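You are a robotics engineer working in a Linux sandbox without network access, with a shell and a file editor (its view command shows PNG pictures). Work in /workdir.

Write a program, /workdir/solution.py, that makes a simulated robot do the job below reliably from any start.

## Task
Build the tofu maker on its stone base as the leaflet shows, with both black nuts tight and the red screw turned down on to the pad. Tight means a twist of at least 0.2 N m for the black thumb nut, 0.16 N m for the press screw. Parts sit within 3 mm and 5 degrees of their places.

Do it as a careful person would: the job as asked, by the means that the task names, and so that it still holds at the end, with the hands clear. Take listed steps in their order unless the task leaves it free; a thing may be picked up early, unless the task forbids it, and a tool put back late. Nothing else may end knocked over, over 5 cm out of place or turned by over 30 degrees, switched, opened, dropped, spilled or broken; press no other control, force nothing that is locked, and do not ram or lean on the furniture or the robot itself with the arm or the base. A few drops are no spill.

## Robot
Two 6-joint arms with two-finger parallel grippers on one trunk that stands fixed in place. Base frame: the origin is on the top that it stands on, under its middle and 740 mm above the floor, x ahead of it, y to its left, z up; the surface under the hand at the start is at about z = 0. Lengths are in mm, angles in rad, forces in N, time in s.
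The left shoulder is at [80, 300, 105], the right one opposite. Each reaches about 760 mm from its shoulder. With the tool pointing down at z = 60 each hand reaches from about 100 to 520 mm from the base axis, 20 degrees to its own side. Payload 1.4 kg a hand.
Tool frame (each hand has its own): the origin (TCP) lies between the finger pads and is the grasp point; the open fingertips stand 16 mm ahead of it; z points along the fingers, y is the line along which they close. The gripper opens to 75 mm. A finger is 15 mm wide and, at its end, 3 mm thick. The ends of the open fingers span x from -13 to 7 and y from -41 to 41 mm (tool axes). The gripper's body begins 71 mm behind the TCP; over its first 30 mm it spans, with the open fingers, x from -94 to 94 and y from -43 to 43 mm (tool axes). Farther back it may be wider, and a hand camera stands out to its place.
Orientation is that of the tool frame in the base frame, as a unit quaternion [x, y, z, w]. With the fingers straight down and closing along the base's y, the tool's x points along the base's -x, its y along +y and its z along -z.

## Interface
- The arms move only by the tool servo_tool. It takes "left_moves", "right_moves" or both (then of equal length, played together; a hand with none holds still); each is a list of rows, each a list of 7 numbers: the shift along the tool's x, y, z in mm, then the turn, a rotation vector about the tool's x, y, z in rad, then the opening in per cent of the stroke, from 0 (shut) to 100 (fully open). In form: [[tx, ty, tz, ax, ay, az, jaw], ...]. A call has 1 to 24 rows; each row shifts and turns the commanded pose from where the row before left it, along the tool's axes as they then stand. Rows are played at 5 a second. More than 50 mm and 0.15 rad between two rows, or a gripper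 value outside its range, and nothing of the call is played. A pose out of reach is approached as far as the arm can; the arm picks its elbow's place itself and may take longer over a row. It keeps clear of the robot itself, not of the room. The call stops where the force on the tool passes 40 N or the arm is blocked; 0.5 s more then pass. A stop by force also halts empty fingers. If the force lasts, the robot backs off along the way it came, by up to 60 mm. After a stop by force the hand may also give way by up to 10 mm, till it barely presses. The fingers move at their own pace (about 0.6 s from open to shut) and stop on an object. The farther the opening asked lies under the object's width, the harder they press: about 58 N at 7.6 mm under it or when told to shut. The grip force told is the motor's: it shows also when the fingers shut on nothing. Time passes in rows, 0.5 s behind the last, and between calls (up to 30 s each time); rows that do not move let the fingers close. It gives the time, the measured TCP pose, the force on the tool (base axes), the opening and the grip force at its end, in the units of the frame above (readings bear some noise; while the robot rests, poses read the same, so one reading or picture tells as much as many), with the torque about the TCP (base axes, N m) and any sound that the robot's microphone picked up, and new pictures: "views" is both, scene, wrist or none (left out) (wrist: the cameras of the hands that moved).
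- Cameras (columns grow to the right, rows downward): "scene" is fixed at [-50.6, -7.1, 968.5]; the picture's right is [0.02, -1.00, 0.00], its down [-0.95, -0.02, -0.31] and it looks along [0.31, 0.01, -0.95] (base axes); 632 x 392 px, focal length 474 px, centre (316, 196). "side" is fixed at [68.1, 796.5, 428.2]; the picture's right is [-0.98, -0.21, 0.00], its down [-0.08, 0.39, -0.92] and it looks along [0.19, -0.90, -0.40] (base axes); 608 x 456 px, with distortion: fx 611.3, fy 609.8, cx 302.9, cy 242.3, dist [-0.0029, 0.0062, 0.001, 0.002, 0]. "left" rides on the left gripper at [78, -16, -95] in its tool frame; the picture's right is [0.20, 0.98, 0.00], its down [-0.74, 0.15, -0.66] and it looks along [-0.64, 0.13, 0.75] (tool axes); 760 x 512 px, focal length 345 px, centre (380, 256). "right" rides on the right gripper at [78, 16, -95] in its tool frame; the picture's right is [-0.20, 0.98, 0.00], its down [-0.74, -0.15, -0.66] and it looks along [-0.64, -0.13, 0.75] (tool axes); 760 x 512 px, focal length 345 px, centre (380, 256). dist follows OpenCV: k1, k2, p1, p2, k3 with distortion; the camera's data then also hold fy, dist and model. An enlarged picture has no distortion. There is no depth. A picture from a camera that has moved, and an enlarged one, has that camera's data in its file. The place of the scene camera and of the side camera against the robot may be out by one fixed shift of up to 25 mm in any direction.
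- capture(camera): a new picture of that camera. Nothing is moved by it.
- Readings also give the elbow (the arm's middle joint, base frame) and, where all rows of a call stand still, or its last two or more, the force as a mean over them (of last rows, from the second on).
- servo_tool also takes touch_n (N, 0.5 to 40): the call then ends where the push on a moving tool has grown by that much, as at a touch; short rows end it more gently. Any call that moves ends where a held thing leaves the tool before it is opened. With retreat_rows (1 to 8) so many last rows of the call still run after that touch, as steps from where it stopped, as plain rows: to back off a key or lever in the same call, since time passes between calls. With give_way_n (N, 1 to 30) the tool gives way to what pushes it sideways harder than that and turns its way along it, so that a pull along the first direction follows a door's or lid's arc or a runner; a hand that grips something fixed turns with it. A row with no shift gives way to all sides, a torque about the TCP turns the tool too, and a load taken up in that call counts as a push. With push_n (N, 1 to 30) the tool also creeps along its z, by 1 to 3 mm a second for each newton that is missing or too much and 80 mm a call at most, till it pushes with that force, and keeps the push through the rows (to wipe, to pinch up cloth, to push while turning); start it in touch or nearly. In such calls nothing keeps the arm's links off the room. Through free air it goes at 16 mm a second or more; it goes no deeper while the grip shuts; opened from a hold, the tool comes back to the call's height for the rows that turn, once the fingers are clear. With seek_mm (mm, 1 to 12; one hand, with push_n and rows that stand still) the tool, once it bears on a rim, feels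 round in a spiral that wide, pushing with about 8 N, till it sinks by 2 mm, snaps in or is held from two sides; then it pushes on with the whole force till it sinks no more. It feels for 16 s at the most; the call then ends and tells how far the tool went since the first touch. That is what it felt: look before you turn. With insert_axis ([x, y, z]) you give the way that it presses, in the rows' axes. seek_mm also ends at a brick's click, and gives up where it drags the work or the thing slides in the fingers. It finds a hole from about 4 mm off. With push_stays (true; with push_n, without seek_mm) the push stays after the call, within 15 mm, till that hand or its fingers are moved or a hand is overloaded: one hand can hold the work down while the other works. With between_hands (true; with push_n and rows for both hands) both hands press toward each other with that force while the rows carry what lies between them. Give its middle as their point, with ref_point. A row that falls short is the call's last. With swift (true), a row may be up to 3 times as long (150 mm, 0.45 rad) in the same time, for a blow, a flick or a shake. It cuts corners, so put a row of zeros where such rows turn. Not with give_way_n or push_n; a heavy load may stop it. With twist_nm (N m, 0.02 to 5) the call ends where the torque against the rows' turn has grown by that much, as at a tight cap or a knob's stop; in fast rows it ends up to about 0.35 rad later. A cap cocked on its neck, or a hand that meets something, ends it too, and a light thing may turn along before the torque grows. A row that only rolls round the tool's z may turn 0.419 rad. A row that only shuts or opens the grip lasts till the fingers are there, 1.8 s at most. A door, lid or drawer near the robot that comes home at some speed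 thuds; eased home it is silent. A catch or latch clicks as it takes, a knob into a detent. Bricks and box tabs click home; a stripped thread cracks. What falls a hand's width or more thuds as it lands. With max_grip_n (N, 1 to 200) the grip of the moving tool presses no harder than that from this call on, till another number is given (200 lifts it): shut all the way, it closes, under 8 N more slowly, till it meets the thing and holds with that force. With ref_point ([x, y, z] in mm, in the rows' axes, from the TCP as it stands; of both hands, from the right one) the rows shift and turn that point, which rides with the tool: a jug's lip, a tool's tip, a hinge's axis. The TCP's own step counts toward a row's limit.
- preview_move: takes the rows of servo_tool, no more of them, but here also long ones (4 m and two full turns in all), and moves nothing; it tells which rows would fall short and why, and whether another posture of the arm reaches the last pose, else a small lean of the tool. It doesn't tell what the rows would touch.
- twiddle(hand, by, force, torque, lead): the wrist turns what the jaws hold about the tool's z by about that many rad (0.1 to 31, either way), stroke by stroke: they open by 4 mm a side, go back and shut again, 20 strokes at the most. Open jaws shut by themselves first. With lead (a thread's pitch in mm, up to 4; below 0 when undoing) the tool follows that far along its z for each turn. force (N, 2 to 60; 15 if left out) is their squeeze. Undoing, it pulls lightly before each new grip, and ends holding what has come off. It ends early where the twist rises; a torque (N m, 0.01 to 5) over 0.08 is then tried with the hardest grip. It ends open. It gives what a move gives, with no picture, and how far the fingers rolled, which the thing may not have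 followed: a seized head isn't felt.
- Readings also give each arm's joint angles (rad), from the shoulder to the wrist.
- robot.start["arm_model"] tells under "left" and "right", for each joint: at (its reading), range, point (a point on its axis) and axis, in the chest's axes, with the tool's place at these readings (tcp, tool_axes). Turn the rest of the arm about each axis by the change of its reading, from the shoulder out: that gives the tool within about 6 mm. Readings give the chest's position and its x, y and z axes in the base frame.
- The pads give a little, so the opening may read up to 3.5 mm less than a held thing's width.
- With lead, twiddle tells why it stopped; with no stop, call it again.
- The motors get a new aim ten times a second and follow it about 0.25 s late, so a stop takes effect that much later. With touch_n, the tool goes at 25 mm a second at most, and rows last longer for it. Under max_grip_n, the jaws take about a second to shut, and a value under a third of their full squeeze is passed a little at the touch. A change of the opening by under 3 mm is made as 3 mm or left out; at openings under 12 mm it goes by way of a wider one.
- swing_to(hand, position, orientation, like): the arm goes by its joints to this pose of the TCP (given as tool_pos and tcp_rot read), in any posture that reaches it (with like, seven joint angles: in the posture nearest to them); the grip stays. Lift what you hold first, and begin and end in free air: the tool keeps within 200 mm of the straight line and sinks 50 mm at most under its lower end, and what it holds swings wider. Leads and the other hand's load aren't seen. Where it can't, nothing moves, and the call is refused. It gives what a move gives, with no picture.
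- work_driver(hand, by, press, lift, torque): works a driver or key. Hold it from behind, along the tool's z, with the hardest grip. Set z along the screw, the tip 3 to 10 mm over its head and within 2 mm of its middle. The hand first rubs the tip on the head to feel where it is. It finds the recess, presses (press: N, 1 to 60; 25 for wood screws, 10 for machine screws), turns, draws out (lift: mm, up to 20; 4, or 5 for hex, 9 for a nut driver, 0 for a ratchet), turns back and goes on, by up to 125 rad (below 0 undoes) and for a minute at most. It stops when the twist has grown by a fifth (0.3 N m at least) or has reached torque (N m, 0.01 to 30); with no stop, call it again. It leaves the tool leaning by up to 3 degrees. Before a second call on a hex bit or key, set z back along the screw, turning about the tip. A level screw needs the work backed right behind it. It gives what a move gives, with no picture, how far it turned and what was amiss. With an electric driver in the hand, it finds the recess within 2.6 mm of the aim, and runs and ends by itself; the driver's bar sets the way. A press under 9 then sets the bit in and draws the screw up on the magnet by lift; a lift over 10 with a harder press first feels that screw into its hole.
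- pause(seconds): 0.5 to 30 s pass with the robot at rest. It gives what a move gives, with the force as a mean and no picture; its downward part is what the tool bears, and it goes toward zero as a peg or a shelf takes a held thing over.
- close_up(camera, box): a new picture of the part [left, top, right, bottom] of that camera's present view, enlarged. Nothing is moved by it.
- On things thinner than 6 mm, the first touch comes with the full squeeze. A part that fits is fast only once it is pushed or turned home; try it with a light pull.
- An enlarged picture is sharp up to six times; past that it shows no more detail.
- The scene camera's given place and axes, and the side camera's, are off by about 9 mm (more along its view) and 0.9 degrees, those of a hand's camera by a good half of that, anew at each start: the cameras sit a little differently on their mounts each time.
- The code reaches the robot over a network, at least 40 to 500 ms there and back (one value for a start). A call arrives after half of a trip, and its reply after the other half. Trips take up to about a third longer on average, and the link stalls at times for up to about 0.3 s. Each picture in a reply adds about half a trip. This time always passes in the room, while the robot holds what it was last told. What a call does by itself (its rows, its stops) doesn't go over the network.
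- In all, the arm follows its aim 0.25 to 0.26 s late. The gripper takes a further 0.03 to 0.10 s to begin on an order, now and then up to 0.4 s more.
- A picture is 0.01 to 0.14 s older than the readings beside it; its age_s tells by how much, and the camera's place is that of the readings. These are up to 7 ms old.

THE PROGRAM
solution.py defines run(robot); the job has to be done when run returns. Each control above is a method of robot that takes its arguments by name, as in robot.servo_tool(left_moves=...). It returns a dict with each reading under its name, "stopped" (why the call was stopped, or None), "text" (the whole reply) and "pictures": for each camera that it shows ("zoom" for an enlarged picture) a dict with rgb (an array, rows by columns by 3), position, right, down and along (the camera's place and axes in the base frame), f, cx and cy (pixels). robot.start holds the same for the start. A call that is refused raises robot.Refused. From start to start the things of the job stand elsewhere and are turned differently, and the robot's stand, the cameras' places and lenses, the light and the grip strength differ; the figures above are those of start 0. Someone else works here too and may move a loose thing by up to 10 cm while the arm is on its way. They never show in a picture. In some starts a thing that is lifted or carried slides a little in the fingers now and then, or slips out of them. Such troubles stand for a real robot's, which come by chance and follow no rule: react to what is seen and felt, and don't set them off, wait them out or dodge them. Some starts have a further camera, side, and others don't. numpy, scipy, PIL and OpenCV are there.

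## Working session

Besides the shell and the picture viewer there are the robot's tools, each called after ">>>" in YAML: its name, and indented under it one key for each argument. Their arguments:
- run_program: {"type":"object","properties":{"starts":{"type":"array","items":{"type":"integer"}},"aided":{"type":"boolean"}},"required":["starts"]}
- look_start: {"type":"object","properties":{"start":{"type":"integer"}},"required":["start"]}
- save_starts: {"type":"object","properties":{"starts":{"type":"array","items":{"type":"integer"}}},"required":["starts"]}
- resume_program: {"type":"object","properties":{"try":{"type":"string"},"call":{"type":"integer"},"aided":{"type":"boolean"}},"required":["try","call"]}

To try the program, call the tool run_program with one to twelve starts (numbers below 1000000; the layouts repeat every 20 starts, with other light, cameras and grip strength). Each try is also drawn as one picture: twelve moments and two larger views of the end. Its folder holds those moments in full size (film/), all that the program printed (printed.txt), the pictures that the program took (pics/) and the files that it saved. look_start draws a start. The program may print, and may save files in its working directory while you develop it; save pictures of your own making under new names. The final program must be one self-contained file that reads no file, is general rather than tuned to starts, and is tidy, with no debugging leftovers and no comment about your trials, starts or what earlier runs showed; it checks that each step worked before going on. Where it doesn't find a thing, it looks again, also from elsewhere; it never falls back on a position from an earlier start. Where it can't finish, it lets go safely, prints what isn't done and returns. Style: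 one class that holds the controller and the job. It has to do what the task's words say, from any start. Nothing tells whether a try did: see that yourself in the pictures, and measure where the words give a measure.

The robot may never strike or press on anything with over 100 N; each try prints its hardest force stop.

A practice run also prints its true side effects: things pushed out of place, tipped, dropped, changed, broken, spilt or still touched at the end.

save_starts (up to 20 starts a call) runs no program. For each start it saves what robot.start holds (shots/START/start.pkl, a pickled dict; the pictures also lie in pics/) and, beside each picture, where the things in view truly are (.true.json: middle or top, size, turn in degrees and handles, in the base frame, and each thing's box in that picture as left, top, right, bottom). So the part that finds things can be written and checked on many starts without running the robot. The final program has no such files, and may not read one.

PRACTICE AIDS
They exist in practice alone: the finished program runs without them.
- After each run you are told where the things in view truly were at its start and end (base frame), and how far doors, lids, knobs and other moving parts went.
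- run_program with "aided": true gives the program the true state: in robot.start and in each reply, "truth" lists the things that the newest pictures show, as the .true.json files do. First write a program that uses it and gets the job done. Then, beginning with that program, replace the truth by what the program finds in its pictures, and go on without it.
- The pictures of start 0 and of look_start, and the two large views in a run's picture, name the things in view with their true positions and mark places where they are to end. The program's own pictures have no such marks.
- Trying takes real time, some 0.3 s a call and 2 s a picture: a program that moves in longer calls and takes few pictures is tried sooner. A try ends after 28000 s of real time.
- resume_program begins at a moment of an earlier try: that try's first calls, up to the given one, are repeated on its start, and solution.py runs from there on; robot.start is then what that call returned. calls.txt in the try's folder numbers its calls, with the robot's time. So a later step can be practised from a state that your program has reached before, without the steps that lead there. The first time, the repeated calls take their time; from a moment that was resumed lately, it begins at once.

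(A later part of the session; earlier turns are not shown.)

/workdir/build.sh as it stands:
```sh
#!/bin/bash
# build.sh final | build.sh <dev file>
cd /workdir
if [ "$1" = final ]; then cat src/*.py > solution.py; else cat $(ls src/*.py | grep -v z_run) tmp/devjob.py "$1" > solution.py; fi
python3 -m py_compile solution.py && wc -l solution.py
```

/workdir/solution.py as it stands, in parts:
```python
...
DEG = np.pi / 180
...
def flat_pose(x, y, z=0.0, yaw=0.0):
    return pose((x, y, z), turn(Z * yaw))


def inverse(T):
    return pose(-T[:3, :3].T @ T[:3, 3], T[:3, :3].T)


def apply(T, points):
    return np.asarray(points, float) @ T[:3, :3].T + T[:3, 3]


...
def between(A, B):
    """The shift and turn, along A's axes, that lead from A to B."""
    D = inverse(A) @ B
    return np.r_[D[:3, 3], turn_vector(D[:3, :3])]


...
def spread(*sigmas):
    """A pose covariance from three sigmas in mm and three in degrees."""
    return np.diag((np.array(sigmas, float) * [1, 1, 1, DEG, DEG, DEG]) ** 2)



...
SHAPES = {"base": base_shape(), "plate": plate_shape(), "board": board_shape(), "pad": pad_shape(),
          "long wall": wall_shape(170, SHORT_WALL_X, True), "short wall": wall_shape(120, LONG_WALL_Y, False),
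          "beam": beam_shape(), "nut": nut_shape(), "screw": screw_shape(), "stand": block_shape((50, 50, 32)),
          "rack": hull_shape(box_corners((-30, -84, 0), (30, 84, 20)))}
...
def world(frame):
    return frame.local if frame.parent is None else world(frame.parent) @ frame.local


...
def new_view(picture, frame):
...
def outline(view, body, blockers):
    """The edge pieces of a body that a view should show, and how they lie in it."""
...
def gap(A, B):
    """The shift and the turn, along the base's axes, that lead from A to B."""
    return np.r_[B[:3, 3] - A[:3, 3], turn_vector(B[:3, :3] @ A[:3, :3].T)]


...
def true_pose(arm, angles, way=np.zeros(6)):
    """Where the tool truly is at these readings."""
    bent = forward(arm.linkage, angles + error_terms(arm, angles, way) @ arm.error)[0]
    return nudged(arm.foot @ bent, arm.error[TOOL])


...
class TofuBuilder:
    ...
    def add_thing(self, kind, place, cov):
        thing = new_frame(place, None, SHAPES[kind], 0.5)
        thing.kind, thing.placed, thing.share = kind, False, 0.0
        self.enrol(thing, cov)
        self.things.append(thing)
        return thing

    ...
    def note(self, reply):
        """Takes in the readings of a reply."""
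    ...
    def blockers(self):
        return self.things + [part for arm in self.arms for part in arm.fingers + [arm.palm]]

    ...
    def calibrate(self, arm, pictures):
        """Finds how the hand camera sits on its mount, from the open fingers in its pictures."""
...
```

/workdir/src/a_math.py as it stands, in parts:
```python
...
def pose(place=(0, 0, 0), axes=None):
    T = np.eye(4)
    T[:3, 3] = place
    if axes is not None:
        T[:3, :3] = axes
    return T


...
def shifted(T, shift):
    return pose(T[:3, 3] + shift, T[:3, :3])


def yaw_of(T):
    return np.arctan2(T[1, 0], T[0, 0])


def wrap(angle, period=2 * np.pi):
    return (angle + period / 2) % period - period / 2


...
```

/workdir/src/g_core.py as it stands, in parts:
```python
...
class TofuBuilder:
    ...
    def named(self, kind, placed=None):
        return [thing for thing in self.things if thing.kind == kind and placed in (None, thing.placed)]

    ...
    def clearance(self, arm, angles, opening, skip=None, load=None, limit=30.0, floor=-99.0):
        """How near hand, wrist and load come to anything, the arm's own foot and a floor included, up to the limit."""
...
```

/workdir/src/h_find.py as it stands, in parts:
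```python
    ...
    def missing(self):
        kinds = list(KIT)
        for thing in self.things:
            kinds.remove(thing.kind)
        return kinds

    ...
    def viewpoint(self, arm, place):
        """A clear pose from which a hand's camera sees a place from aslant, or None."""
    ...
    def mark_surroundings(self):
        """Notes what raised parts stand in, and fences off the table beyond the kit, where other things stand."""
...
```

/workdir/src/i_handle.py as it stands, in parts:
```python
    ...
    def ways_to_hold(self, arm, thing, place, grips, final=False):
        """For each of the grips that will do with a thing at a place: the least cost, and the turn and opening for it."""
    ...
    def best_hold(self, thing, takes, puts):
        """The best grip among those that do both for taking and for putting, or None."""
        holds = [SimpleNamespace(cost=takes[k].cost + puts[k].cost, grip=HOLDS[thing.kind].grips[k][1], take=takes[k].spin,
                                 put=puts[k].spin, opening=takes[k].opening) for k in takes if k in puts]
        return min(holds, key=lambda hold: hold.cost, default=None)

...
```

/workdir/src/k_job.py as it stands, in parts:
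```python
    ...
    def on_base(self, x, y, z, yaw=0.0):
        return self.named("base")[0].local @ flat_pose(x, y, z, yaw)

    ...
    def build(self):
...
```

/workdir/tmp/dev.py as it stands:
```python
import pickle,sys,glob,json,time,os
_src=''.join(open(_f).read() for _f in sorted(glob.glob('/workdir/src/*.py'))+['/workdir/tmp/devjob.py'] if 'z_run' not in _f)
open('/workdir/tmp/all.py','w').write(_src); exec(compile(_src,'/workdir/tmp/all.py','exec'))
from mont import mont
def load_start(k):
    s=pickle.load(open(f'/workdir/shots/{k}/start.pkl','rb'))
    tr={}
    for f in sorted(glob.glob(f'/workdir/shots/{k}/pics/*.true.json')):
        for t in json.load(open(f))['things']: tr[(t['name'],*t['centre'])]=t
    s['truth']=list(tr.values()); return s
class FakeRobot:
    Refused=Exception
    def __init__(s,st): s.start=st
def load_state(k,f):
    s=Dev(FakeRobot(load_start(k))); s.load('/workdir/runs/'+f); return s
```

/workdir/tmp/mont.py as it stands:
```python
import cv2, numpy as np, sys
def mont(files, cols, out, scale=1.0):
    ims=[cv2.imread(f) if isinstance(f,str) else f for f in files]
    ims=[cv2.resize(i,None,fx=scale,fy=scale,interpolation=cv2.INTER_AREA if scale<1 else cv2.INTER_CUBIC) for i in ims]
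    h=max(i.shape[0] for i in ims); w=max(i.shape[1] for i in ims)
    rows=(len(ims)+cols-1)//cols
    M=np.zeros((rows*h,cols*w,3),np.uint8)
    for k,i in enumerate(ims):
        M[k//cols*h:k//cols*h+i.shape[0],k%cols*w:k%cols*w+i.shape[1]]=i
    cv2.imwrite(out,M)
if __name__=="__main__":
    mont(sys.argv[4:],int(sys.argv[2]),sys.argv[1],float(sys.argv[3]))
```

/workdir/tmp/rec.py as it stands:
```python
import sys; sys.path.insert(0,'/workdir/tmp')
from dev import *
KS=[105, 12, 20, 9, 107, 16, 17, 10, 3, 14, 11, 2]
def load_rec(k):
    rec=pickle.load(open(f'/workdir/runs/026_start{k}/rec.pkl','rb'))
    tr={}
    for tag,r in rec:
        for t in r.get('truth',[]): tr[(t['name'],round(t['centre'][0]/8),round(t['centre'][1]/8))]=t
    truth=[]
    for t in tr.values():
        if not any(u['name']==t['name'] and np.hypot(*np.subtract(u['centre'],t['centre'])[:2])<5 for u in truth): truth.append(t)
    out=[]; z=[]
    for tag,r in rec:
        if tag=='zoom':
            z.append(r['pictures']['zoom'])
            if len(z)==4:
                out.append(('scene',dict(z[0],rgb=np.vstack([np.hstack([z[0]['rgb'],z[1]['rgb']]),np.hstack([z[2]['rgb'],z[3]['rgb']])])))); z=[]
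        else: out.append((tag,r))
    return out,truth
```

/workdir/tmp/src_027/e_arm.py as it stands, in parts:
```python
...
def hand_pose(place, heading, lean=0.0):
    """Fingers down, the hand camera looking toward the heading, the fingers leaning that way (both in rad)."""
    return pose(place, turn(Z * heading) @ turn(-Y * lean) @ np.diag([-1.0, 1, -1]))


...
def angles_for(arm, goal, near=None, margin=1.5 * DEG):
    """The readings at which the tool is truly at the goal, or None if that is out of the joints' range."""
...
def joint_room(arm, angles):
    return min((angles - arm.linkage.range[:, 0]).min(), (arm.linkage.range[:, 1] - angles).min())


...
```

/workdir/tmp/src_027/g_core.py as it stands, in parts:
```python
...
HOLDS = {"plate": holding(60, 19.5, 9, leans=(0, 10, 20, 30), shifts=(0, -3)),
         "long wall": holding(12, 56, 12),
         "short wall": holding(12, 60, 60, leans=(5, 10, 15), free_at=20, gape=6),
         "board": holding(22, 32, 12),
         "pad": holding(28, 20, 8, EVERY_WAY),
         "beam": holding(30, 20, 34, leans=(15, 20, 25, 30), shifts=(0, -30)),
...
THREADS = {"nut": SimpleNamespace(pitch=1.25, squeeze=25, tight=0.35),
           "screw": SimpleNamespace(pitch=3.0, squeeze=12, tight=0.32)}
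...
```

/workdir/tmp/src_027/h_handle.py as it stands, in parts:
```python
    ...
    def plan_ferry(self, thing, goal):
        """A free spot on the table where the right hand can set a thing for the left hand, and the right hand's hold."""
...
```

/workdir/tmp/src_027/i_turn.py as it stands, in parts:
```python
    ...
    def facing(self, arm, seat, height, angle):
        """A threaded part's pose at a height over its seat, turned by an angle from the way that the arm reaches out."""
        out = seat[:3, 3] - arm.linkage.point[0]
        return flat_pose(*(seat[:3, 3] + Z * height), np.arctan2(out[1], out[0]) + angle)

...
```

```bash
cd /workdir && cat > tmp/devjob.py <<'EOF'


# ======================= dev only
import pickle, time, traceback
np.set_printoptions(precision=1,suppress=True,linewidth=170)
NAMES={'tofu maker base':'base','drain plate':'plate','long mould wall':'long wall','short mould wall':'short wall','pressing board':'board','pressure pad':'pad','cross beam':'beam','black thumb nut':'nut','press screw':'screw'}
SHORT={'base':'B','plate':'P','long wall':'L','short wall':'S','board':'Bd','pad':'Pd','beam':'Bm','nut':'N','screw':'Sc'}
def d6(v): return np.r_[v[:3],v[3:]/DEG]
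LOG=[None]; SAVE=[True]
def log(*a):
    if LOG[0] is None: LOG[0]=open('log.txt','w')
    print(*a,file=LOG[0],flush=True)
def overlay(view,bodies,blockers,scale=1):
    im=cv2.resize(view.rgb[...,::-1],None,fx=scale,fy=scale,interpolation=cv2.INTER_CUBIC).copy()
    for b in bodies:
        s=outline(view,b,blockers)
        for p,a,l,lb in zip(s.pixel,s.along,s.length,s.limb):
            q=[tuple((((p+k*a*min(l,14)*0.25)+0.5)*scale*16-8).astype(int).tolist()) for k in(-1,1)]
            cv2.line(im,q[0],q[1],(0,255,0) if lb else (255,255,0),1,cv2.LINE_AA,4)
    return im
def bare(r):
    return dict(r,pictures={c:{k:v for k,v in p.items() if k!='rgb'} for c,p in r.get('pictures',{}).items()})
class Counting:
    def __init__(s,r):
        s._r=r; s.n=0; s.start=r.start; s.Refused=r.Refused; s.last=r.start; s.truth=r.start.get('truth')
        s.f=open('rec.pkl','wb') if SAVE[0] else None
        if s.f: pickle.dump(('start',{},bare(r.start)),s.f)
    def __getattr__(s,k):
        f=getattr(s._r,k)
        def g(**kw):
            s.n+=1
            try: r=f(**kw)
            except s.Refused as e:
                if s.f: pickle.dump((k,kw,str(e)),s.f); s.f.flush()
                raise
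            if s.f: pickle.dump((k,kw,bare(r)),s.f); s.f.flush()
            if 't' in r: s.last=r
            if r.get('truth'): s.truth=r['truth']
            extra=[l for l in r.get('text','').split('\n') if l and not l.startswith(('t:','left_','right_','chest','left joints','right joints','taken'))]
            if extra and k=='servo_tool': log(f'  #{s.n} TEXT',extra)
            return r
        return g
class Dev(TofuBuilder):
    def __init__(s,robot):
        super().__init__(Counting(robot))
    def from_truth(s):
        for t in s.robot.start['truth']:
            if t['name'] in NAMES:
                k=NAMES[t['name']]
                s.add_thing(k,flat_pose(*t['centre'][:2],t['foot_top_z'][0],t['yaw']*DEG),spread(1,1,1,3,3,3) if k=='screw' else spread(1,1,.6,.8,.3,1) if 'wall' in k else spread(1,1,.05,.03,.03,1))
    def err(s,b):
        T=world(b); ts=[t for t in s.robot.truth or [] if NAMES.get(t['name'])==b.kind]
        if not ts: return ''
        c=apply(T,(b.shape.skin.min(0)+b.shape.skin.max(0))/2)
        t=min(ts,key=lambda t:np.linalg.norm(c[:2]-t['centre'][:2])); z=apply(T,b.shape.skin)[:,2].min()
        return '(%.0f %.0f %.0f%s)'%(*(c[:2]-t['centre'][:2]),z-t['foot_top_z'][0],' tilt%s'%t['tilt'] if t.get('tilt') else '')
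    def observe(s,views,*a,**k):
        t0=time.process_time(); r=super().observe(views,*a,**k)
        if SAVE[0]: cv2.imwrite(f'o{s.robot.n:04d}.jpg',overlay(views[0],s.things,s.blockers()))
        log(f'  #{s.robot.n} t={s.robot.last["t"]} cpu{time.process_time()-t0:.1f} seen',' '.join(f"{SHORT[b.kind]}{int(b.share*100)}{s.err(b) if any(b is x for x in r) else '!'}" for b in s.things if b.share and b.parent is None))
        return r
    def track(s,arm):
        h=arm.held.local; super().track(arm); d=d6(between(np.eye(4),arm.held.local@inverse(h)))
        log(f'  #{s.robot.n} held {arm.held.kind} {arm.held.share:.2f} op {arm.opening} grip {s.robot.last[arm.hand+"_grip_force"]}',d,s.err(arm.held),'SLID' if np.abs(d).max()>3 else '')
    def pick(s,arm,thing,hold):
        log('PICK',arm.hand,thing.kind,thing.local[:3,3]); return super().pick(arm,thing,hold)
    def follow(s,arm,path,*a,**k):
        r=super().follow(arm,path,*a,**k)
        log(f'#{s.robot.n} {arm.hand} at',arm.tool.local[:3,3],'miss',d6(gap(arm.tool.local,true_pose(arm,path[-1]))),'F',arm.force)
        return r
    def discover(s,view):
        t0=time.process_time(); super().discover(view); log('DISCOVER cpu %.1f missing'%(time.process_time()-t0),s.missing())
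    def install(s,kind,place):
        log('INSTALL',kind,'call',s.robot.n,'t',s.robot.last['t'],'cpu %.0f'%time.process_time())
        if SAVE[0]: s.dump('s%04d'%s.robot.n)
        return super().install(kind,place)
    def dump(s,name):
        r=s.robot; s.robot=None; v=[(a,a.__dict__.pop('view',None)) for a in s.arms]
        sh=[(t,t.shape) for t in s.things]
        for t,_ in sh: t.shape=None
        pickle.dump(dict(s.__dict__,calls=r.n),open(name+'.pkl','wb')); s.robot=r
        for t,x in sh: t.shape=x
        for a,x in v: a.view=x
    def load(s,f):
        r=s.robot; s.__dict__.update(pickle.load(open(f,'rb'))); s.robot=r; s.left,s.right=s.arms; r.n=s.calls
        for t in s.things: t.shape=SHAPES[t.kind]
    def carry_on(s):
        """After load: the remaining steps."""
        steps=s.steps()[sum(t.placed for t in s.things):]
        s.survey=lambda:None; s.steps=lambda:steps
        s.dump=lambda name:None
        s.build()
EOF
cat > tmp/full.py <<'EOF'
def run(robot):
    s=Dev(robot)
    try: s.build()
    except Exception as e: traceback.print_exc(file=LOG[0]); print('CRASH',s.robot.n,repr(e))
    log('END',s.robot.n,s.robot.last['t'],time.process_time())
EOF
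cat >> tmp/dev.py <<'EOF'
class Refused(Exception): pass
class Diverged(BaseException): pass
def read_rec(run):
    out=[]; f=open(f'/workdir/runs/{run}/rec.pkl','rb'); files={}
    for p in sorted(glob.glob(f'/workdir/runs/{run}/pics/*.png'),key=lambda p:int(os.path.basename(p).split('_')[0])): files.setdefault(os.path.basename(p)[:-4].split('_')[1],[]).append(p)
    while True:
        try: e=pickle.load(f)
        except EOFError: return out
        if isinstance(e[2],dict):
            for c,p in e[2]['pictures'].items(): p['file']=files[c].pop(0)
        out.append(e)
def with_rgb(r): return dict(r,pictures={c:dict(p,rgb=cv2.imread(p['file'])[...,::-1].copy()) for c,p in r['pictures'].items()})
class Replay:
    """Gives the recorded replies whatever is asked; raises Diverged when the calls differ by more than tol."""
    Refused=Refused
    def __init__(s,run,at=0,until=10**9,tol=5.0): s.rec=read_rec(run); s.start=with_rgb(s.rec[0][2]); s.i=at; s.until=until; s.tol=tol
    def __getattr__(s,k):
        def g(**kw):
            s.i+=1
            if s.i>=len(s.rec) or s.i>s.until: raise Diverged('end')
            m,a,r=s.rec[s.i]
            if m!=k or set(a)!=set(kw): raise Diverged(f'call {s.i}: {m} {list(a)} vs {k} {list(kw)}')
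            for key in a:
                if key.endswith('moves') and np.abs(np.sum(a[key],0)-np.sum(kw[key],0))[:3].max()>s.tol: raise Diverged(f'call {s.i} rows differ')
            if isinstance(r,str): raise Refused(r)
            return with_rgb(r)
        return g
def replay(run,state=None,until=10**9,tol=5.0,out=sys.stdout):
    SAVE[0]=False; LOG[0]=out
    s=Dev(Replay(run,state or 0,until,tol))
    try:
        if state: s.load(f'/workdir/runs/{run}/s{state:04d}.pkl'); s.carry_on()
        else: s.build()
    except Diverged as e: print('DIVERGED',e)
    return s
EOF
./build.sh tmp/full.py && python3 -m pyflakes solution.py 2>/dev/null | head
cat > tmp/disc.py <<'EOF'
from rec import *
SAVE[0]=False
for k in map(int,sys.argv[1:]):
    LOG[0]=open(f'/workdir/tmp/disc{k}.txt','w')
    out,truth=load_rec(k); st=dict(out[0][1],truth=truth); s=Dev(FakeRobot(st))
    print(k,'mount',[round(s.calibrate(a,[st['pictures'][a.hand]]),2) for a in s.arms])
    for i,(tag,r) in enumerate(out):
        if i==0: continue
        if tag!='scene': s.note(r)
        if tag=='move' or (tag!='scene' and not s.things): continue
        v=new_view(r,s.scene) if tag=='scene' else new_view(r['pictures'][tag],getattr(s,tag).camera)
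        t0=time.time()
        if s.things: s.observe([v])
        if s.missing(): s.discover(v)
        print(' ',i,tag,'%.0fs'%(time.time()-t0),'MISSING' if s.missing() else '',*s.missing(),'|',' '.join(f"{SHORT[b.kind]}{int(b.share*100)}{s.err(b)}" for b in s.things if b.share or i==len(out)-1),flush=True)
EOF
cd tmp && export OMP_NUM_THREADS=1 && (timeout 500 python3 disc.py 105 12 > d1.txt 2>&1 & timeout 500 python3 disc.py 20 9 > d2.txt 2>&1; wait); cat d1.txt d2.txt
```

```text
2010 solution.py
105 mount [np.float64(0.8), np.float64(0.81)]
  5 scene 7s MISSING screw | B64(-25 11 -0) Bm85(-24 13 -0) Bd76(-24 10 -0) P73(-23 9 0) L80(-20 11 -1) L73(-19 11 -2) S76(-20 10 -3) S76(-21 11 -3) Pd70(-24 8 -0) N89(-23 10 -0) N88(-22 12 -0)
  6 right 2s MISSING screw | B73(-9 3 -0) Bm91(-8 6 -0) L74(0 4 -1) L79(1 4 -0) S75(-2 4 0) S76(-2 4 -1) N93(-5 3 0) N91(-5 5 -0)
  7 right 1s MISSING screw | B66(-4 1 -0) Bm90(-4 2 0) Bd86(-4 0 -0) P87(-2 -1 -0) L86(0 1 -1) S79(-1 1 -0) S76(-1 1 -1) Pd85(-3 -1 0) N92(-3 0 0) N90(-2 1 -0)
  8 right 0s MISSING screw | L79(0 1 -1) L87(0 1 -1) S77(-1 1 -0) S83(-1 1 -0)
  9 left 2s MISSING screw | B72(0 0 -0) Bm83(1 1 -0) L77(1 -0 -1) L78(1 -0 -0) S77(1 0 -0) S82(0 0 -0) N86(1 -0 -0) N84(1 0 -0)
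  10 scene 1s  | B53(-0 0 -0) Bm58(0 1 -0) Bd57(1 1 -0) P73(-0 -0 0) L80(1 -0 -1) L73(1 0 -0) S76(1 -0 -0) S74(0 0 -0) Pd71(-0 -0 0) N89(0 -0 -0) N88(1 0 -0) Sc72(0 1 -0)
  11 left 1s  | B69(0 0 -0) Bm81(1 0 -0) Bd67(1 1 -0) P73(-0 -0 0) L63(1 -1 -0) L66(0 -0 -0) S62(1 -1 -0) S67(0 -0 -0) Pd81(-0 -0 0) N69(0 -1 -0) N74(0 -0 -0)
  12 left 0s  | B67(0 0 -0) Bm86(1 0 -0) Bd0(1 1 -0) P0(-0 -0 0) L0(1 -1 -0) L0(0 -0 -0) S0(1 -1 -0) S0(0 -0 -0) Pd0(-0 -0 0) N0(0 -1 -0) N0(1 -0 -0) Sc81(1 1 0)
12 mount [np.float64(0.77), np.float64(0.76)]
  5 scene 7s  | B66(15 -7 -0) Bm86(13 -10 -0) Bd66(15 -3 -0) P96(9 -6 0) L80(4 -6 -1) L80(4 -6 -2) S82(5 -7 -3) S75(7 -6 -3) Sc58(17 -3 0) Pd66(8 -3 -0) N81(8 -9 0) N78(9 -8 0)
  6 right 2s  | B76(11 0 -0) Bm81(10 -3 0) P85(6 1 0) L76(1 1 -1) L77(1 0 -2) S73(2 1 -1) S78(3 1 -1) N61(5 -2 -0) N70(6 -1 -0)
  7 right 1s  | B59(9 3 -0) Bm78(8 0 -0) Bd70(9 6 -0) P70(5 3 0) L70(2 3 -0) L58(2 2 -2) S82(2 3 -0) S68(4 3 -0) Sc50(11 5 1) Pd69(4 5 -0) N73(4 1 -0) N70(5 2 -0)
  8 right 0s  | L69(2 2 -0) L72(2 2 -2)
  9 left 1s  | B66(4 1 -0) Bm76(4 -0 -0) P86(3 1 0) L84(1 0 -2) S76(1 1 -0) S76(2 1 -0) N70(2 0 -0) N78(3 1 -0)
  10 scene 1s  | B61(5 1 -0) Bm85(4 -0 -0) Bd73(5 3 -0) P95(3 1 0) L80(1 1 -0) L70(1 0 -1) S81(1 1 -0) S77(2 1 0) Sc11(5 2 1) Pd65(2 2 -0) N81(2 0 -0) N77(3 1 -0)
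  11 left 1s  | B63(4 1 -0) Bm82(3 -0 -0) Bd70(4 2 0) P72(2 1 0) L46(1 0 -0) L57(1 0 -1) S70(1 1 -0) S71(2 1 0) Pd69(2 2 -0) N58(2 0 -0) N69(2 1 -0)
  12 left 0s  | B69(3 1 -0) Bm81(2 0 -0) Bd0(3 2 0) P0(2 1 0) L0(1 0 -0) L0(1 0 -1) S0(1 1 -0) S0(2 1 0) Sc0(3 1 1) Pd0(1 2 -0) N0(2 1 -0) N0(2 1 -0)
20 mount [np.float64(0.77), np.float64(0.78)]
  5 scene 7s  | B65(12 -19 -0) Bm89(12 -19 -0) Bd71(10 -20 -0) P86(13 -22 -0) L82(14 -22 1) L81(14 -21 -0) S81(14 -21 -1) S80(14 -21 -1) Sc68(10 -19 -0) Pd66(12 -20 -0) N91(13 -20 0) N86(12 -21 0)
  6 right 2s  | B79(5 1 -0) Bm90(5 0 -0) P91(4 -0 0) L83(3 -1 -0) L78(4 -0 -0) S77(4 -1 0) S78(4 0 0) N79(4 0 0) N90(4 -0 0)
  7 right 1s  | B74(4 2 -0) Bm85(4 1 -0) Bd85(3 2 0) P77(3 1 0) L92(3 0 -1) L82(4 1 -0) S77(4 1 0) S81(4 1 0) Pd83(3 1 -0) N81(4 1 0) N83(4 1 0)
  8 right 0s  | L85(3 -0 -0) L79(4 0 -0) S90(4 -0 0) S82(4 0 0)
  9 left 2s  | B76(3 -0 -0) Bm93(3 -0 -0) P87(3 -1 0) L76(3 -1 -1) L84(3 -0 -0) S77(4 -1 -0) S80(4 -0 0) Sc85(3 1 -0) N88(3 -0 0) N93(3 -1 -0)
  10 scene 1s  | B60(3 -0 -0) Bm67(3 -0 -0) Bd64(2 0 -0) P85(3 -1 0) L83(3 -1 -0) L82(3 -1 -0) S82(4 -1 0) S81(4 -0 0) Pd65(3 -0 -0) N90(3 -0 0) N86(3 -1 0)
  11 left 1s  | B74(3 -1 -0) Bm91(3 -1 -0) P84(3 -2 -0) L68(3 -2 -0) L67(3 -1 -0) S70(4 -1 0) S74(4 -1 0) Pd92(3 -1 -0) N63(3 -1 0) N87(3 -1 0)
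  12 left 0s  | B74(2 0 -0) Bm89(3 0 -0) Bd0(2 -0 -0) P0(3 -1 0) L0(3 -1 -0) L0(3 -0 -0) S0(4 -1 0) S0(4 -0 0) Sc72(2 0 -0) Pd0(3 -0 -0) N0(3 -0 -0) N0(3 -1 0)
9 mount [np.float64(0.83), np.float64(0.78)]
  5 scene 7s  | B71(-9 -30 -0) Bm94(-9 -28 0) Bd80(-9 -32 -0) P78(-5 -31 0) L80(-0 13 -1) L77(-1 -31 -1) S85(-3 -32 -2) S85(-2 12 -2) Sc71(-12 -29 -0) Pd65(-7 -31 -0) N94(-5 -28 -0) N91(-6 -29 0)
  6 right 2s  | B68(-5 -1 -0) Bm88(-5 0 -0) P88(-1 -2 0) L84(2 -3 -0) L75(3 -3 -1) S79(1 -3 -1) S78(1 -3 -0) N87(-1 0 -0) N87(-2 -1 -0)
  7 right 1s  | B62(-4 -1 0) Bm88(-4 0 -0) Bd72(-4 -3 -0) P81(-0 -2 0) L80(2 -2 -0) S88(1 -2 -1) S80(1 -2 -0) Pd79(-2 -2 -0) N87(-1 0 -0) N88(-1 -1 -0)
  8 right 0s  | L79(3 -3 -1)
  9 left 1s  | B78(1 -1 -0) Bm88(1 -1 -0) P84(3 -1 0) S87(3 -1 0) Sc76(1 -0 -0) N89(2 -1 -0) N90(2 -1 -0)
  10 scene 1s  | B68(1 -1 -0) Bm76(1 -1 -0) Bd80(1 -2 -0) P79(3 -1 0) L79(3 -2 -0) L77(4 -2 -1) S83(3 -1 -1) S82(3 -1 0) Sc1(1 -0 -0) Pd64(1 -1 -0) N94(2 -1 -0) N91(2 -1 -0)
  11 left 1s  | B73(1 -1 -0) Bm93(1 -1 -0) Bd74(1 -2 -0) P79(3 -1 0) L60(3 -1 0) L54(3 -2 -0) S50(2 -1 -1) S66(3 -1 -0) Pd79(2 -1 0) N75(2 -1 -0) N86(2 -1 -0)
  12 left 0s  | B80(1 -1 -0) Bm92(1 -1 -0) Bd0(1 -2 -0) P0(3 -1 0) L0(3 -1 0) L0(3 -1 -0) S0(2 -1 -1) S0(3 -1 -0) Sc67(1 -0 -0) Pd0(1 -1 0) N0(2 -0 -0) N0(2 -1 -0)
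```

```bash
cd /workdir/tmp && export OMP_NUM_THREADS=1 && cat > plans.py <<'EOF'
from dev import *
SAVE[0]=False; LOG[0]=open('/dev/null','w')
for k in map(int,sys.argv[1:]):
    s=Dev(FakeRobot(load_start(k))); s.from_truth()
    if s.missing(): print(k,'missing',s.missing())
    s.mark_surroundings(); out=[]
    for kind,goal in s.steps():
        c=s.named(kind,False)
        if not c: out.append(kind+' MISSING'); break
        th=min(c,key=lambda t:np.linalg.norm(t.local[:3,3]-goal()[:3,3])); t0=time.time()
        G=s.facing(s.left,goal(),0,0) if kind in THREADS else goal()
        puts=s.ways_to_hold(s.left,th,G,range(len(HOLDS[kind].grips)),final=True)
        h=s.best_hold(th,s.ways_to_hold(s.left,th,th.local,puts),puts)
        lean=lambda h:'%.0f/%.0f,%.0f'%(h.cost,np.arcsin(h.grip[0,2])/DEG,h.grip[0,3])
        if not puts: r='NOPUT'
        elif h: r=lean(h)
        else:
            p=s.plan_ferry(th,puts); r='NONE' if p is None else 'F%s%.0f'%(p[1].hand[0],p[0])
        v=''.join(a.hand[0] for a in s.arms if s.viewpoint(a,th.local@pose((0,0,15))) is not None)
        th.local=goal(); th.placed=True
        if s.viewpoint(s.left,th.local@pose((0,0,15))) is None: v+='!VIEW'
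        out.append(f'{SHORT[kind]}:{r}{"" if v=="lr" else "["+v+"]"}'+(f'({time.time()-t0:.0f}s)' if time.time()-t0>4 else ''))
    print(k,' '.join(out),flush=True)
EOF
(timeout 550 python3 disc.py 107 16 17 10 3 14 11 2 > d1.txt 2>&1 & timeout 550 python3 plans.py 0 1 2 3 4 5 6 7 8 9 10 11 12 13 14 15 16 17 18 > d2.txt 2>&1; wait); grep -E "mount|MISSING|  12 left|Error" d1.txt | cut -c1-60,61-230 | sed 's/|.*Sc/| Sc/' | cut -c1-120; cat d2.txt
```

```text
107 mount [np.float64(0.81), np.float64(0.79)]
  12 left 0s  | Sc66(2 0 -0) Pd0(1 1 0) N81(2 0 -0) N0(2 0 0)
16 mount [np.float64(0.78), np.float64(0.81)]
  12 left 0s  | Sc0(3 2 -3) Pd0(1 0 -0) N0(2 0 -0) N0(2 -0 -0)
17 mount [np.float64(0.83), np.float64(0.8)]
  12 left 0s  | Sc78(2 -1 -0) Pd0(1 -2 0) N71(2 -1 -0) N0(1 -1 -0)
10 mount [np.float64(0.81), np.float64(0.8)]
  12 left 0s  | Sc64(2 0 -0) Pd0(2 -1 0) N77(3 -0 -0) N0(2 -1 -0)
3 mount [np.float64(0.8), np.float64(0.79)]
  12 left 0s  | Sc72(5 2 -0) Pd0(2 2 -0) N0(2 1 -0) N0(3 1 -0)
14 mount [np.float64(0.77), np.float64(0.81)]
  12 left 0s  | Sc0(2 0 -2) Pd0(2 -0 -0) N0(2 -0 -0) N0(2 -0 -0)
11 mount [np.float64(0.81), np.float64(0.8)]
  12 left 0s  | Sc76(2 1 -0) Pd0(2 -1 -0) N79(2 -0 -0) N0(2 -1 -0)
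2 mount [np.float64(0.77), np.float64(0.76)]
  12 left 0s  | Sc64(3 -0 -1) Pd0(1 -1 -0) N0(2 -2 -0) N0(2 -2 -0)
0 P:Fr26 L:Fr27 L:Fr21 S:Fr23(5s) S:Fr23(4s) Bd:10/0,0 Pd:10/20,0 Bm:14/22,30 N:Fr20(20s) N:8/30,-5 Sc:8/35,-3
1 P:17/0,0 L:Fr27 L:Fr21 S:Fr23(5s) S:Fr23(5s) Bd:11/0,0 Pd:10/10,0 Bm:11/30,30 N:8/30,-5 N:8/30,-5 Sc:8/35,-3
2 P:19/0,0 L:Fr23(4s) L:Fr22 S:Fr23 S:Fr23 Bd:10/0,0 Pd:10/10,0 Bm:12/30,30 N:12/20,-5 N:8/30,-5 Sc:8/35,-3
3 P:Fr30 L:Fr23 L:Fr22 S:Fr23(4s) S:Fr23 Bd:9/0,0 Pd:10/10,0 Bm:11/30,30 N:8/30,-5 N:8/30,-5 Sc:8/35,-3
4 P:20/0,0 L:Fr27(5s) L:Fr22 S:Fr24(5s) S:Fr23(5s) Bd:10/0,0 Pd:10/20,0 Bm:14/30,0 N:9/30,-5 N:8/30,-5 Sc:NONE[r]
5 P:16/0,0 L:Fr23 L:Fr21(4s) S:Fr23(4s) S:Fr23(4s) Bd:10/0,0 Pd:10/10,0 Bm:11/30,30 N:Fr22(19s) N:8/30,-5 Sc:8/35,-3
6 P:Fr28 L:Fr24 L:Fr22(4s) S:Fr24(4s) S:Fr24(4s) Bd:10/0,0 Pd:10/10,0 Bm:11/37,0 N:8/30,-5 N:8/30,-5 Sc:NONE[r]
7 P:15/0,0 L:Fr25 L:Fr21 S:Fr23 S:Fr23 Bd:10/0,0 Pd:12/0,0 Bm:14/37,-30 N:Fr24(19s) N:8/30,-5 Sc:8/35,-3
8 P:15/0,0 L:Fr23(4s) L:Fr22 S:Fr24(4s) S:Fr24 Bd:9/0,0 Pd:Fr25(22s) Bm:12/30,30 N:9/30,-5 N:8/30,-5 Sc:8/35,-3
9 P:Fr28 L:Fr23 L:Fr22 S:Fr23 S:Fr23 Bd:10/0,0 Pd:10/10,0 Bm:14/37,0 N:8/30,-5 N:8/30,-5 Sc:8/35,-3
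10 P:16/0,0 L:Fr27 L:Fr21 S:Fr23(5s) S:Fr23(4s) Bd:10/0,0 Pd:10/10,0 Bm:25/30,0 N:8/30,-5 N:8/30,-5 Sc:8/35,-3
11 P:Fr28 L:Fr25 L:Fr21(4s) S:Fr23(5s) S:Fr23(4s) Bd:10/0,0 Pd:10/10,0 Bm:14/30,0 N:8/30,-5 N:8/30,-5 Sc:8/35,-3
12 P:16/0,0 L:Fr23 L:Fr21(4s) S:Fr23 S:Fr23(4s) Bd:10/0,0 Pd:10/20,0 Bm:13/37,0 N:8/30,-5 N:8/30,-5 Sc:NONE[r]
13 P:Fr29(4s) L:Fr26 L:Fr22(4s) S:Fr24(4s) S:Fr23 Bd:10/0,0 Pd:10/10,0 Bm:22/22,30 N:11/25,-5 N:8/30,-5 Sc:8/35,-3
```

```bash
cd /workdir/tmp && export OMP_NUM_THREADS=1 && (timeout 500 python3 plans.py 14 15 16 17 18 > d2.txt 2>&1 & cat > x.py <<'EOF'
from dev import *
SAVE[0]=False; LOG[0]=open('/dev/null','w')
for k in range(19):
    s=Dev(FakeRobot(load_start(k))); s.from_truth(); s.mark_surroundings()
    th=s.named('screw')[0]; a=s.left
    print(k,th.local[:3,3],round(yaw_of(th.local)/DEG),'foot',a.linkage.point[0][:2],'dist %.0f'%np.linalg.norm((th.local[:3,3]-a.linkage.point[0])[:2]),'board',s.named('board')[0].local[:2,3],round(yaw_of(s.named('board')[0].local)/DEG), 'beam',s.named('beam')[0].local[:2,3])
print(a.linkage.range/DEG, a.linkage.point)
EOF
python3 x.py; wait); cat d2.txt
```

```text
0 [293. 334.   6.] -129 foot [ 60. 300.] dist 235 board [181. 194.] -127 beam [461. 176.]
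1 [365. 339.   6.] -98 foot [ 60. 300.] dist 307 board [185. 210.] -74 beam [449. 133.]
2 [354. 335.   6.] -100 foot [ 60.  299.9] dist 296 board [161. 127.] -105 beam [447. 130.]
3 [292. 353.   6.] -67 foot [ 60.1 300.1] dist 238 board [178. 110.] -113 beam [457. 112.]
4 [176. 264.   6.] -110 foot [ 60. 300.] dist 121 board [169. 125.] -80 beam [447. 130.]
5 [223. 342.   6.] -123 foot [ 60.1 299.9] dist 168 board [164. 146.] -62 beam [452. 125.]
6 [176. 263.   6.] -60 foot [ 60.1 300.1] dist 122 board [191.  89.] -114 beam [460. 119.]
7 [362. 341.   6.] -102 foot [ 59.9 300.2] dist 305 board [180. 185.] -84 beam [444. 194.]
8 [402. 341.   6.] -83 foot [ 59.9 300. ] dist 345 board [194.  75.] -100 beam [447. 130.]
9 [292. 348.   6.] -118 foot [ 60.  300.1] dist 237 board [181. 135.] -115 beam [450. 112.]
10 [329. 346.   6.] -76 foot [ 59.9 299.8] dist 273 board [216. 187.] -84 beam [447. 130.]
11 [240. 328.   6.] -83 foot [ 60.  299.9] dist 182 board [166. 137.] -115 beam [448. 153.]
12 [164. 298.   6.] -93 foot [ 60.1 300. ] dist 104 board [189. 175.] -103 beam [447. 130.]
13 [380. 359.   6.] -108 foot [ 60.  299.9] dist 325 board [165. 113.] -118 beam [451.  73.]
14 [196. 247.   6.] -86 foot [ 59.9 299.9] dist 146 board [218. 100.] -76 beam [470. 136.]
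15 [358. 326.   6.] -114 foot [ 59.9 300. ] dist 299 board [159.  93.] -78 beam [454. 113.]
16 [172. 280.   6.] -82 foot [ 60. 300.] dist 114 board [173. 159.] -94 beam [434. 147.]
17 [237. 314.   6.] -108 foot [ 59.9 300. ] dist 178 board [184. 161.] -96 beam [465.  55.]
18 [390. 350.   6.] -60 foot [ 59.9 300.1] dist 334 board [204. 150.] -81 beam [440. 139.]
[[-148.  173.]
 [ -88.  118.]
 [   2.  175.]
 [ -88.   88.]
 [   2.  178.]
 [-118.  118.]] [[ 59.9 300.1  64.1]
 [ 79.9 299.9 105. ]
 [192.5 298.9 343.8]
 [444.6 296.5 351.3]
 [483.5 296.2 277. ]
 [443.7 296.3 242.1]]
14 P:Fr27(5s) L:Fr27 L:Fr24 S:Fr23(5s) S:Fr23(4s) Bd:10/10,0 Pd:10/20,0 Bm:12/37,0 N:NONE(144s) N:8/30,-5 Sc:11/25,-3[r]
15 P:16/0,0 L:Fr23 L:Fr22 S:Fr24(4s) S:Fr24 Bd:10/0,0 Pd:10/10,0 Bm:11/30,30 N:9/30,-5 N:8/30,-5 Sc:10/35,-3
16 P:Fr28(5s) L:Fr28 L:Fr22 S:Fr23(4s) S:Fr23(4s) Bd:10/0,0 Pd:10/10,0 Bm:20/30,30 N:8/30,-5 N:8/30,-5 Sc:NONE[r]
17 P:16/0,0 L:Fr27 L:Fr22 S:Fr23 S:Fr23(4s) Bd:10/0,0 Pd:10/10,0 Bm:10/37,0 N:10/30,-5 N:8/30,-5 Sc:8/35,-3
18 P:21/0,0 L:Fr25 L:Fr21 S:Fr23 S:Fr23 Bd:10/10,0 Pd:10/10,0 Bm:17/22,0 N:14/25,-5 N:8/30,-5 Sc:8/35,-3[l]
```

```bash
cd /workdir/tmp && export OMP_NUM_THREADS=1 && cat p2.py prev2.py; cat > x.py <<'EOF'
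from dev import *
SAVE[0]=False; LOG[0]=open('/dev/null','w')
s=Dev(FakeRobot(load_start(12))); s.from_truth(); s.mark_surroundings(); a=s.left
print('lean needed at the beam')
for lean in (0,5,10,15,20,25):
    out=[]
    for rise in (10,34,42,48):
        G=s.facing(a,s.on_base(0,0,128),rise,0)@hand_pose((-3,0,66),0,lean*DEG)
        q=angles_for(a,G,None,-99); out.append(round(joint_room(a,q)/DEG,1))
    print(lean,out)
for k in (4,6,12,16):
    s=Dev(FakeRobot(load_start(k))); s.from_truth(); s.mark_surroundings(); th=s.named('screw')[0]
    for a in s.arms:
      for lean in (10,15,20,25,35,45):
        out=[]
        for spin in range(0,360,60):
            T=th.local@flat_pose(0,0,0,spin*DEG)@hand_pose((-3,0,66),0,lean*DEG); r=[];c=[]
            for rise in (1,12,25,50):
                q=angles_for(a,shifted(T,Z*rise),None,-99)
                if q is None: r.append(-99);continue
                r.append(joint_room(a,q)/DEG); c.append(s.clearance(a,q,57,th,None,30))
            if min(r)>-8: out.append('h%d: j%.0f c%.0f'%(wrap(yaw_of(th.local)+spin*DEG)/DEG,min(r),min(c)))
        if out: print(k,a.hand,lean,out)
EOF
python3 x.py
```

```text
def run(robot):
    s=Dev(robot); rec=[]; rng=np.random.default_rng(1)
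    L,R=s.arms
    for a in s.arms:
        side=1 if a is L else -1
        s.follow(a,np.array(s.rise(a,a.angles,225)),35)
        s.travel(a,hand_pose((290, side * 370, 225), side * 10 * DEG, 22 * DEG))
    n=0
    while n<900:
        a=s.arms[int(n%4==3)]; side=1 if a is L else -1
        near=rng.random()<0.7
        p=(rng.uniform(60,260),side*rng.uniform(100,420),rng.uniform(15,330)) if near else (rng.uniform(60,480),side*rng.uniform(-200,400),rng.uniform(15,340))
        T=hand_pose(p,rng.uniform(-3.1,3.1),rng.uniform(-20,55)*DEG)
        q=angles_for(a,T)
        if q is None: continue
        n+=1
        q0=solve_joints(a.linkage,a.command,a.angles)
        path=[q0+(q-q0)*u for u in 1-(1-np.arange(1,25)/24)**1.5]
        poses=[a.command]+[forward(a.linkage,x)[0] for x in path]
        rows=[[*map(float,between(A,B)),100.0] for A,B in zip(poses,poses[1:])]
        try: r=robot.preview_move(**{a.hand+'_moves':rows})
        except Exception as e: r={'text':'REFUSED '+str(e)}
        rec.append((a.hand,np.array(path),r['text']))
    pickle.dump((rec,{k:v for k,v in robot.start.items()}),open('prev.pkl','wb'))
    print(rec[0][2][:300])
from dev import *
import re,collections
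rec,st=pickle.load(open('/workdir/runs/028_start46/prev.pkl','rb'))
s=Dev(FakeRobot(st))
def seg(P,a,b):
    u=np.clip((P-a)@(b-a)/((b-a)@(b-a)),0,1); d=np.linalg.norm(P-a-u[:,None]*(b-a),axis=1); return d.min()
def feats(a,q):
    T,J,_=forward(a.linkage,q)
    parts={'fing':np.vstack([apply(T@pose(Y*sd*37.5),FINGERS[sd].skin) for sd in(1,-1)]),'palm':apply(T,PALM.skin),'lens':apply(T,a.lens.shape.skin),'wrist':J[4:]}
    segs={'foot':(J[0]*(1,1,0),J[0]*(1,1,0)+Z*105),'upper':(J[1],J[2]),'mast':(np.zeros(3),Z*400)}
    return {(p,g):seg(P,*S) for p,P in parts.items() for g,S in segs.items()}
ok=[];bad=[];info=[]
for h,p,t in rec:
    a=getattr(s,h); m=re.search(r'\(row (\d+): ([^;]*);',t)
    if m and 'body' in t:
        i=int(m.group(1))-1; bad.append(feats(a,p[i])); ok.append(feats(a,p[i-1])); info.append((h,p[i]/DEG,forward(a.linkage,p[i])[0][:3,3]))
    elif not m: ok.append(feats(a,p[-1]))
keys=list(ok[0]); O=np.array([[f[k] for k in keys] for f in ok]); B=np.array([[f[k] for k in keys] for f in bad])
for j,k in enumerate(keys): print(k,np.percentile(O[:,j],[0,.5,2,5]),np.percentile(B[:,j],[0,10,30,50]))
pickle.dump((keys,O,B,info),open('prev2.pkl','wb'))
# greedy cover
th=O.min(0).copy()
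while True:
    un=~(B<th).any(1)
    print('uncovered',un.sum(),'false',(O<th).any(1).sum(),th)
    if un.sum()==0: break
    best=None
    for j in range(len(keys)):
        for t in np.sort(B[un,j])[:40]+.1:
            t2=th.copy(); t2[j]=t
            gain=un.sum()-(~(B<t2).any(1)).sum(); cost=(O<t2).any(1).sum()-(O<th).any(1).sum()
            if best is None or gain/(cost+3)>best[0]: best=(gain/(cost+3),t2)
    th=best[1]
lean needed at the beam
0 [np.float64(-10.5), np.float64(-18.3), np.float64(-21.4), np.float64(-24.1)]
5 [np.float64(-4.1), np.float64(-11.2), np.float64(-13.9), np.float64(-16.0)]
10 [np.float64(2.1), np.float64(-4.5), np.float64(-6.9), np.float64(-8.8)]
15 [np.float64(8.2), np.float64(1.9), np.float64(-0.3), np.float64(-2.0)]
20 [np.float64(14.2), np.float64(8.3), np.float64(6.2), np.float64(4.6)]
25 [np.float64(20.3), np.float64(14.6), np.float64(12.6), np.float64(11.1)]
4 left 10 ['h-110: j2 c1', 'h-49: j11 c-12', 'h9: j11 c9', 'h70: j3 c1']
4 left 15 ['h-110: j1 c1', 'h-49: j12 c-17', 'h9: j12 c4', 'h70: j2 c0']
4 left 20 ['h-110: j-1 c2', 'h-49: j13 c-21', 'h9: j14 c1', 'h70: j0 c0']
4 left 25 ['h-110: j-3 c3', 'h-49: j14 c-24', 'h9: j15 c-1', 'h70: j-2 c1']
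4 left 35 ['h-49: j12 c-23', 'h9: j15 c-8', 'h70: j-8 c2']
4 left 45 ['h-49: j5 c-24', 'h9: j8 c-18']
4 right 35 ['h70: j26 c19']
4 right 45 ['h70: j54 c19']
6 left 10 ['h-59: j10 c2', 'h0: j12 c-5', 'h59: j5 c-2', 'h-119: j1 c0']
6 left 15 ['h-59: j11 c-1', 'h0: j13 c-12', 'h59: j4 c-3', 'h-119: j-1 c2']
6 left 20 ['h-59: j11 c-4', 'h0: j15 c-17', 'h59: j3 c-4', 'h-119: j-3 c3']
6 left 25 ['h-59: j11 c-8', 'h0: j16 c-20', 'h59: j1 c-4', 'h-119: j-6 c5']
6 left 35 ['h-59: j8 c-20', 'h0: j18 c-23', 'h59: j-5 c-4']
6 left 45 ['h-59: j0 c-29', 'h0: j15 c-23']
6 right 35 ['h59: j20 c19']
6 right 45 ['h59: j51 c18', 'h120: j31 c19']
12 left 10 ['h-93: j0 c-14', 'h-33: j8 c-20', 'h27: j8 c2', 'h86: j1 c-15']
12 left 15 ['h-93: j-2 c-14', 'h-33: j9 c-20', 'h27: j9 c-1', 'h86: j-1 c-15']
12 left 20 ['h-93: j-4 c-14', 'h-33: j10 c-23', 'h27: j10 c-5', 'h86: j-3 c-15']
12 left 25 ['h-93: j-6 c-13', 'h-33: j10 c-25', 'h27: j11 c-11', 'h86: j-5 c-15']
12 left 35 ['h-33: j6 c-26', 'h27: j8 c-23']
12 left 45 ['h-33: j-6 c-38', 'h27: j-5 c-34']
12 right 45 ['h86: j43 c19']
16 left 10 ['h-82: j5 c-11', 'h-22: j11 c-41', 'h37: j8 c-6', 'h98: j-1 c-8']
16 left 15 ['h-82: j4 c-13', 'h-22: j12 c-47', 'h37: j8 c-9', 'h98: j-3 c-6']
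16 left 20 ['h-82: j3 c-14', 'h-22: j14 c-49', 'h37: j8 c-13', 'h98: j-6 c-4']
16 left 25 ['h-82: j1 c-15', 'h-22: j15 c-51', 'h37: j8 c-17']
16 left 35 ['h-82: j-5 c-17', 'h-22: j17 c-54', 'h37: j3 c-28']
16 left 45 ['h-22: j12 c-52', 'h37: j-6 c-36']
16 right 45 ['h98: j47 c19']
```

```bash
cd /workdir/tmp && export OMP_NUM_THREADS=1 && cat > x.py <<'EOF'
from dev import *
SAVE[0]=False; LOG[0]=open('/dev/null','w')
for k in range(19):
    s=Dev(FakeRobot(load_start(k))); s.from_truth()
    print(k,'base',s.named('base')[0].local[:2,3],'nuts',[t.local[:2,3] for t in s.named('nut')],'pad',s.named('pad')[0].local[:2,3],'plate',s.named('plate')[0].local[:2,3], 'walls y',[round(t.local[1,3]) for t in s.things if 'wall' in t.kind])
EOF
python3 x.py; cp ../shots/14/pics/*_scene.png a.png
```

```text
0 base [345. 143.] nuts [array([340., -32.]), array([424., -75.])] pad [ 187. -120.] plate [ 265. -114.] walls y [-263, -176, -306, -219]
1 base [331. 126.] nuts [array([405., -52.]), array([456., -91.])] pad [181. -17.] plate [260. -80.] walls y [-277, -189, -321, -233]
2 base [334. 134.] nuts [array([425., -68.]), array([312., -48.])] pad [147. -17.] plate [248. -87.] walls y [-268, -181, -311, -224]
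3 base [333. 131.] nuts [array([437., -67.]), array([374., -72.])] pad [210. -69.] plate [301. -75.] walls y [-268, -183, -310, -226]
4 base [341. 132.] nuts [array([427., -30.]), array([ 422., -100.])] pad [180. -81.] plate [271. -80.] walls y [-258, -170, -302, -214]
5 base [329. 131.] nuts [array([414., -57.]), array([332., -41.])] pad [133. -47.] plate [216. -99.] walls y [-271, -183, -315, -227]
6 base [339. 141.] nuts [array([377., -52.]), array([ 430., -124.])] pad [172. -58.] plate [293. -84.] walls y [-269, -183, -312, -226]
7 base [332. 128.] nuts [array([451., -52.]), array([339., -42.])] pad [118.  33.] plate [212. -36.] walls y [-264, -179, -307, -222]
8 base [332. 145.] nuts [array([321., -47.]), array([380., -84.])] pad [90. 27.] plate [187. -85.] walls y [-253, -165, -297, -209]
9 base [338. 152.] nuts [array([420., -72.]), array([359., -55.])] pad [214. -44.] plate [282. -81.] walls y [-274, -186, -318, -230]
10 base [349. 130.] nuts [array([439., -38.]), array([293., -69.])] pad [160.  -8.] plate [224. -18.] walls y [-269, -182, -313, -226]
11 base [339. 149.] nuts [array([449., -19.]), array([404., -91.])] pad [154. -35.] plate [301. -72.] walls y [-270, -184, -313, -227]
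12 base [336. 150.] nuts [array([363., -57.]), array([411., -91.])] pad [ 202. -107.] plate [280. -64.] walls y [-262, -174, -306, -218]
13 base [341. 151.] nuts [array([367., -32.]), array([ 405., -139.])] pad [197. -28.] plate [289. -79.] walls y [-266, -178, -310, -222]
14 base [349. 138.] nuts [array([424., -79.]), array([364., -28.])] pad [172. -87.] plate [277. -87.] walls y [-272, -184, -316, -228]
15 base [334. 137.] nuts [array([421., -50.]), array([371., -46.])] pad [ 159. -104.] plate [233. -82.] walls y [-274, -186, -318, -230]
16 base [330. 128.] nuts [array([411., -47.]), array([ 368., -145.])] pad [160. -11.] plate [254. -85.] walls y [-268, -181, -312, -225]
17 base [338. 130.] nuts [array([302., -85.]), array([404., -39.])] pad [165.  20.] plate [200. -86.] walls y [-268, -183, -311, -226]
18 base [335. 137.] nuts [array([367., -40.]), array([388., -98.])] pad [207. -31.] plate [286. -68.] walls y [-262, -174, -306, -218]
```

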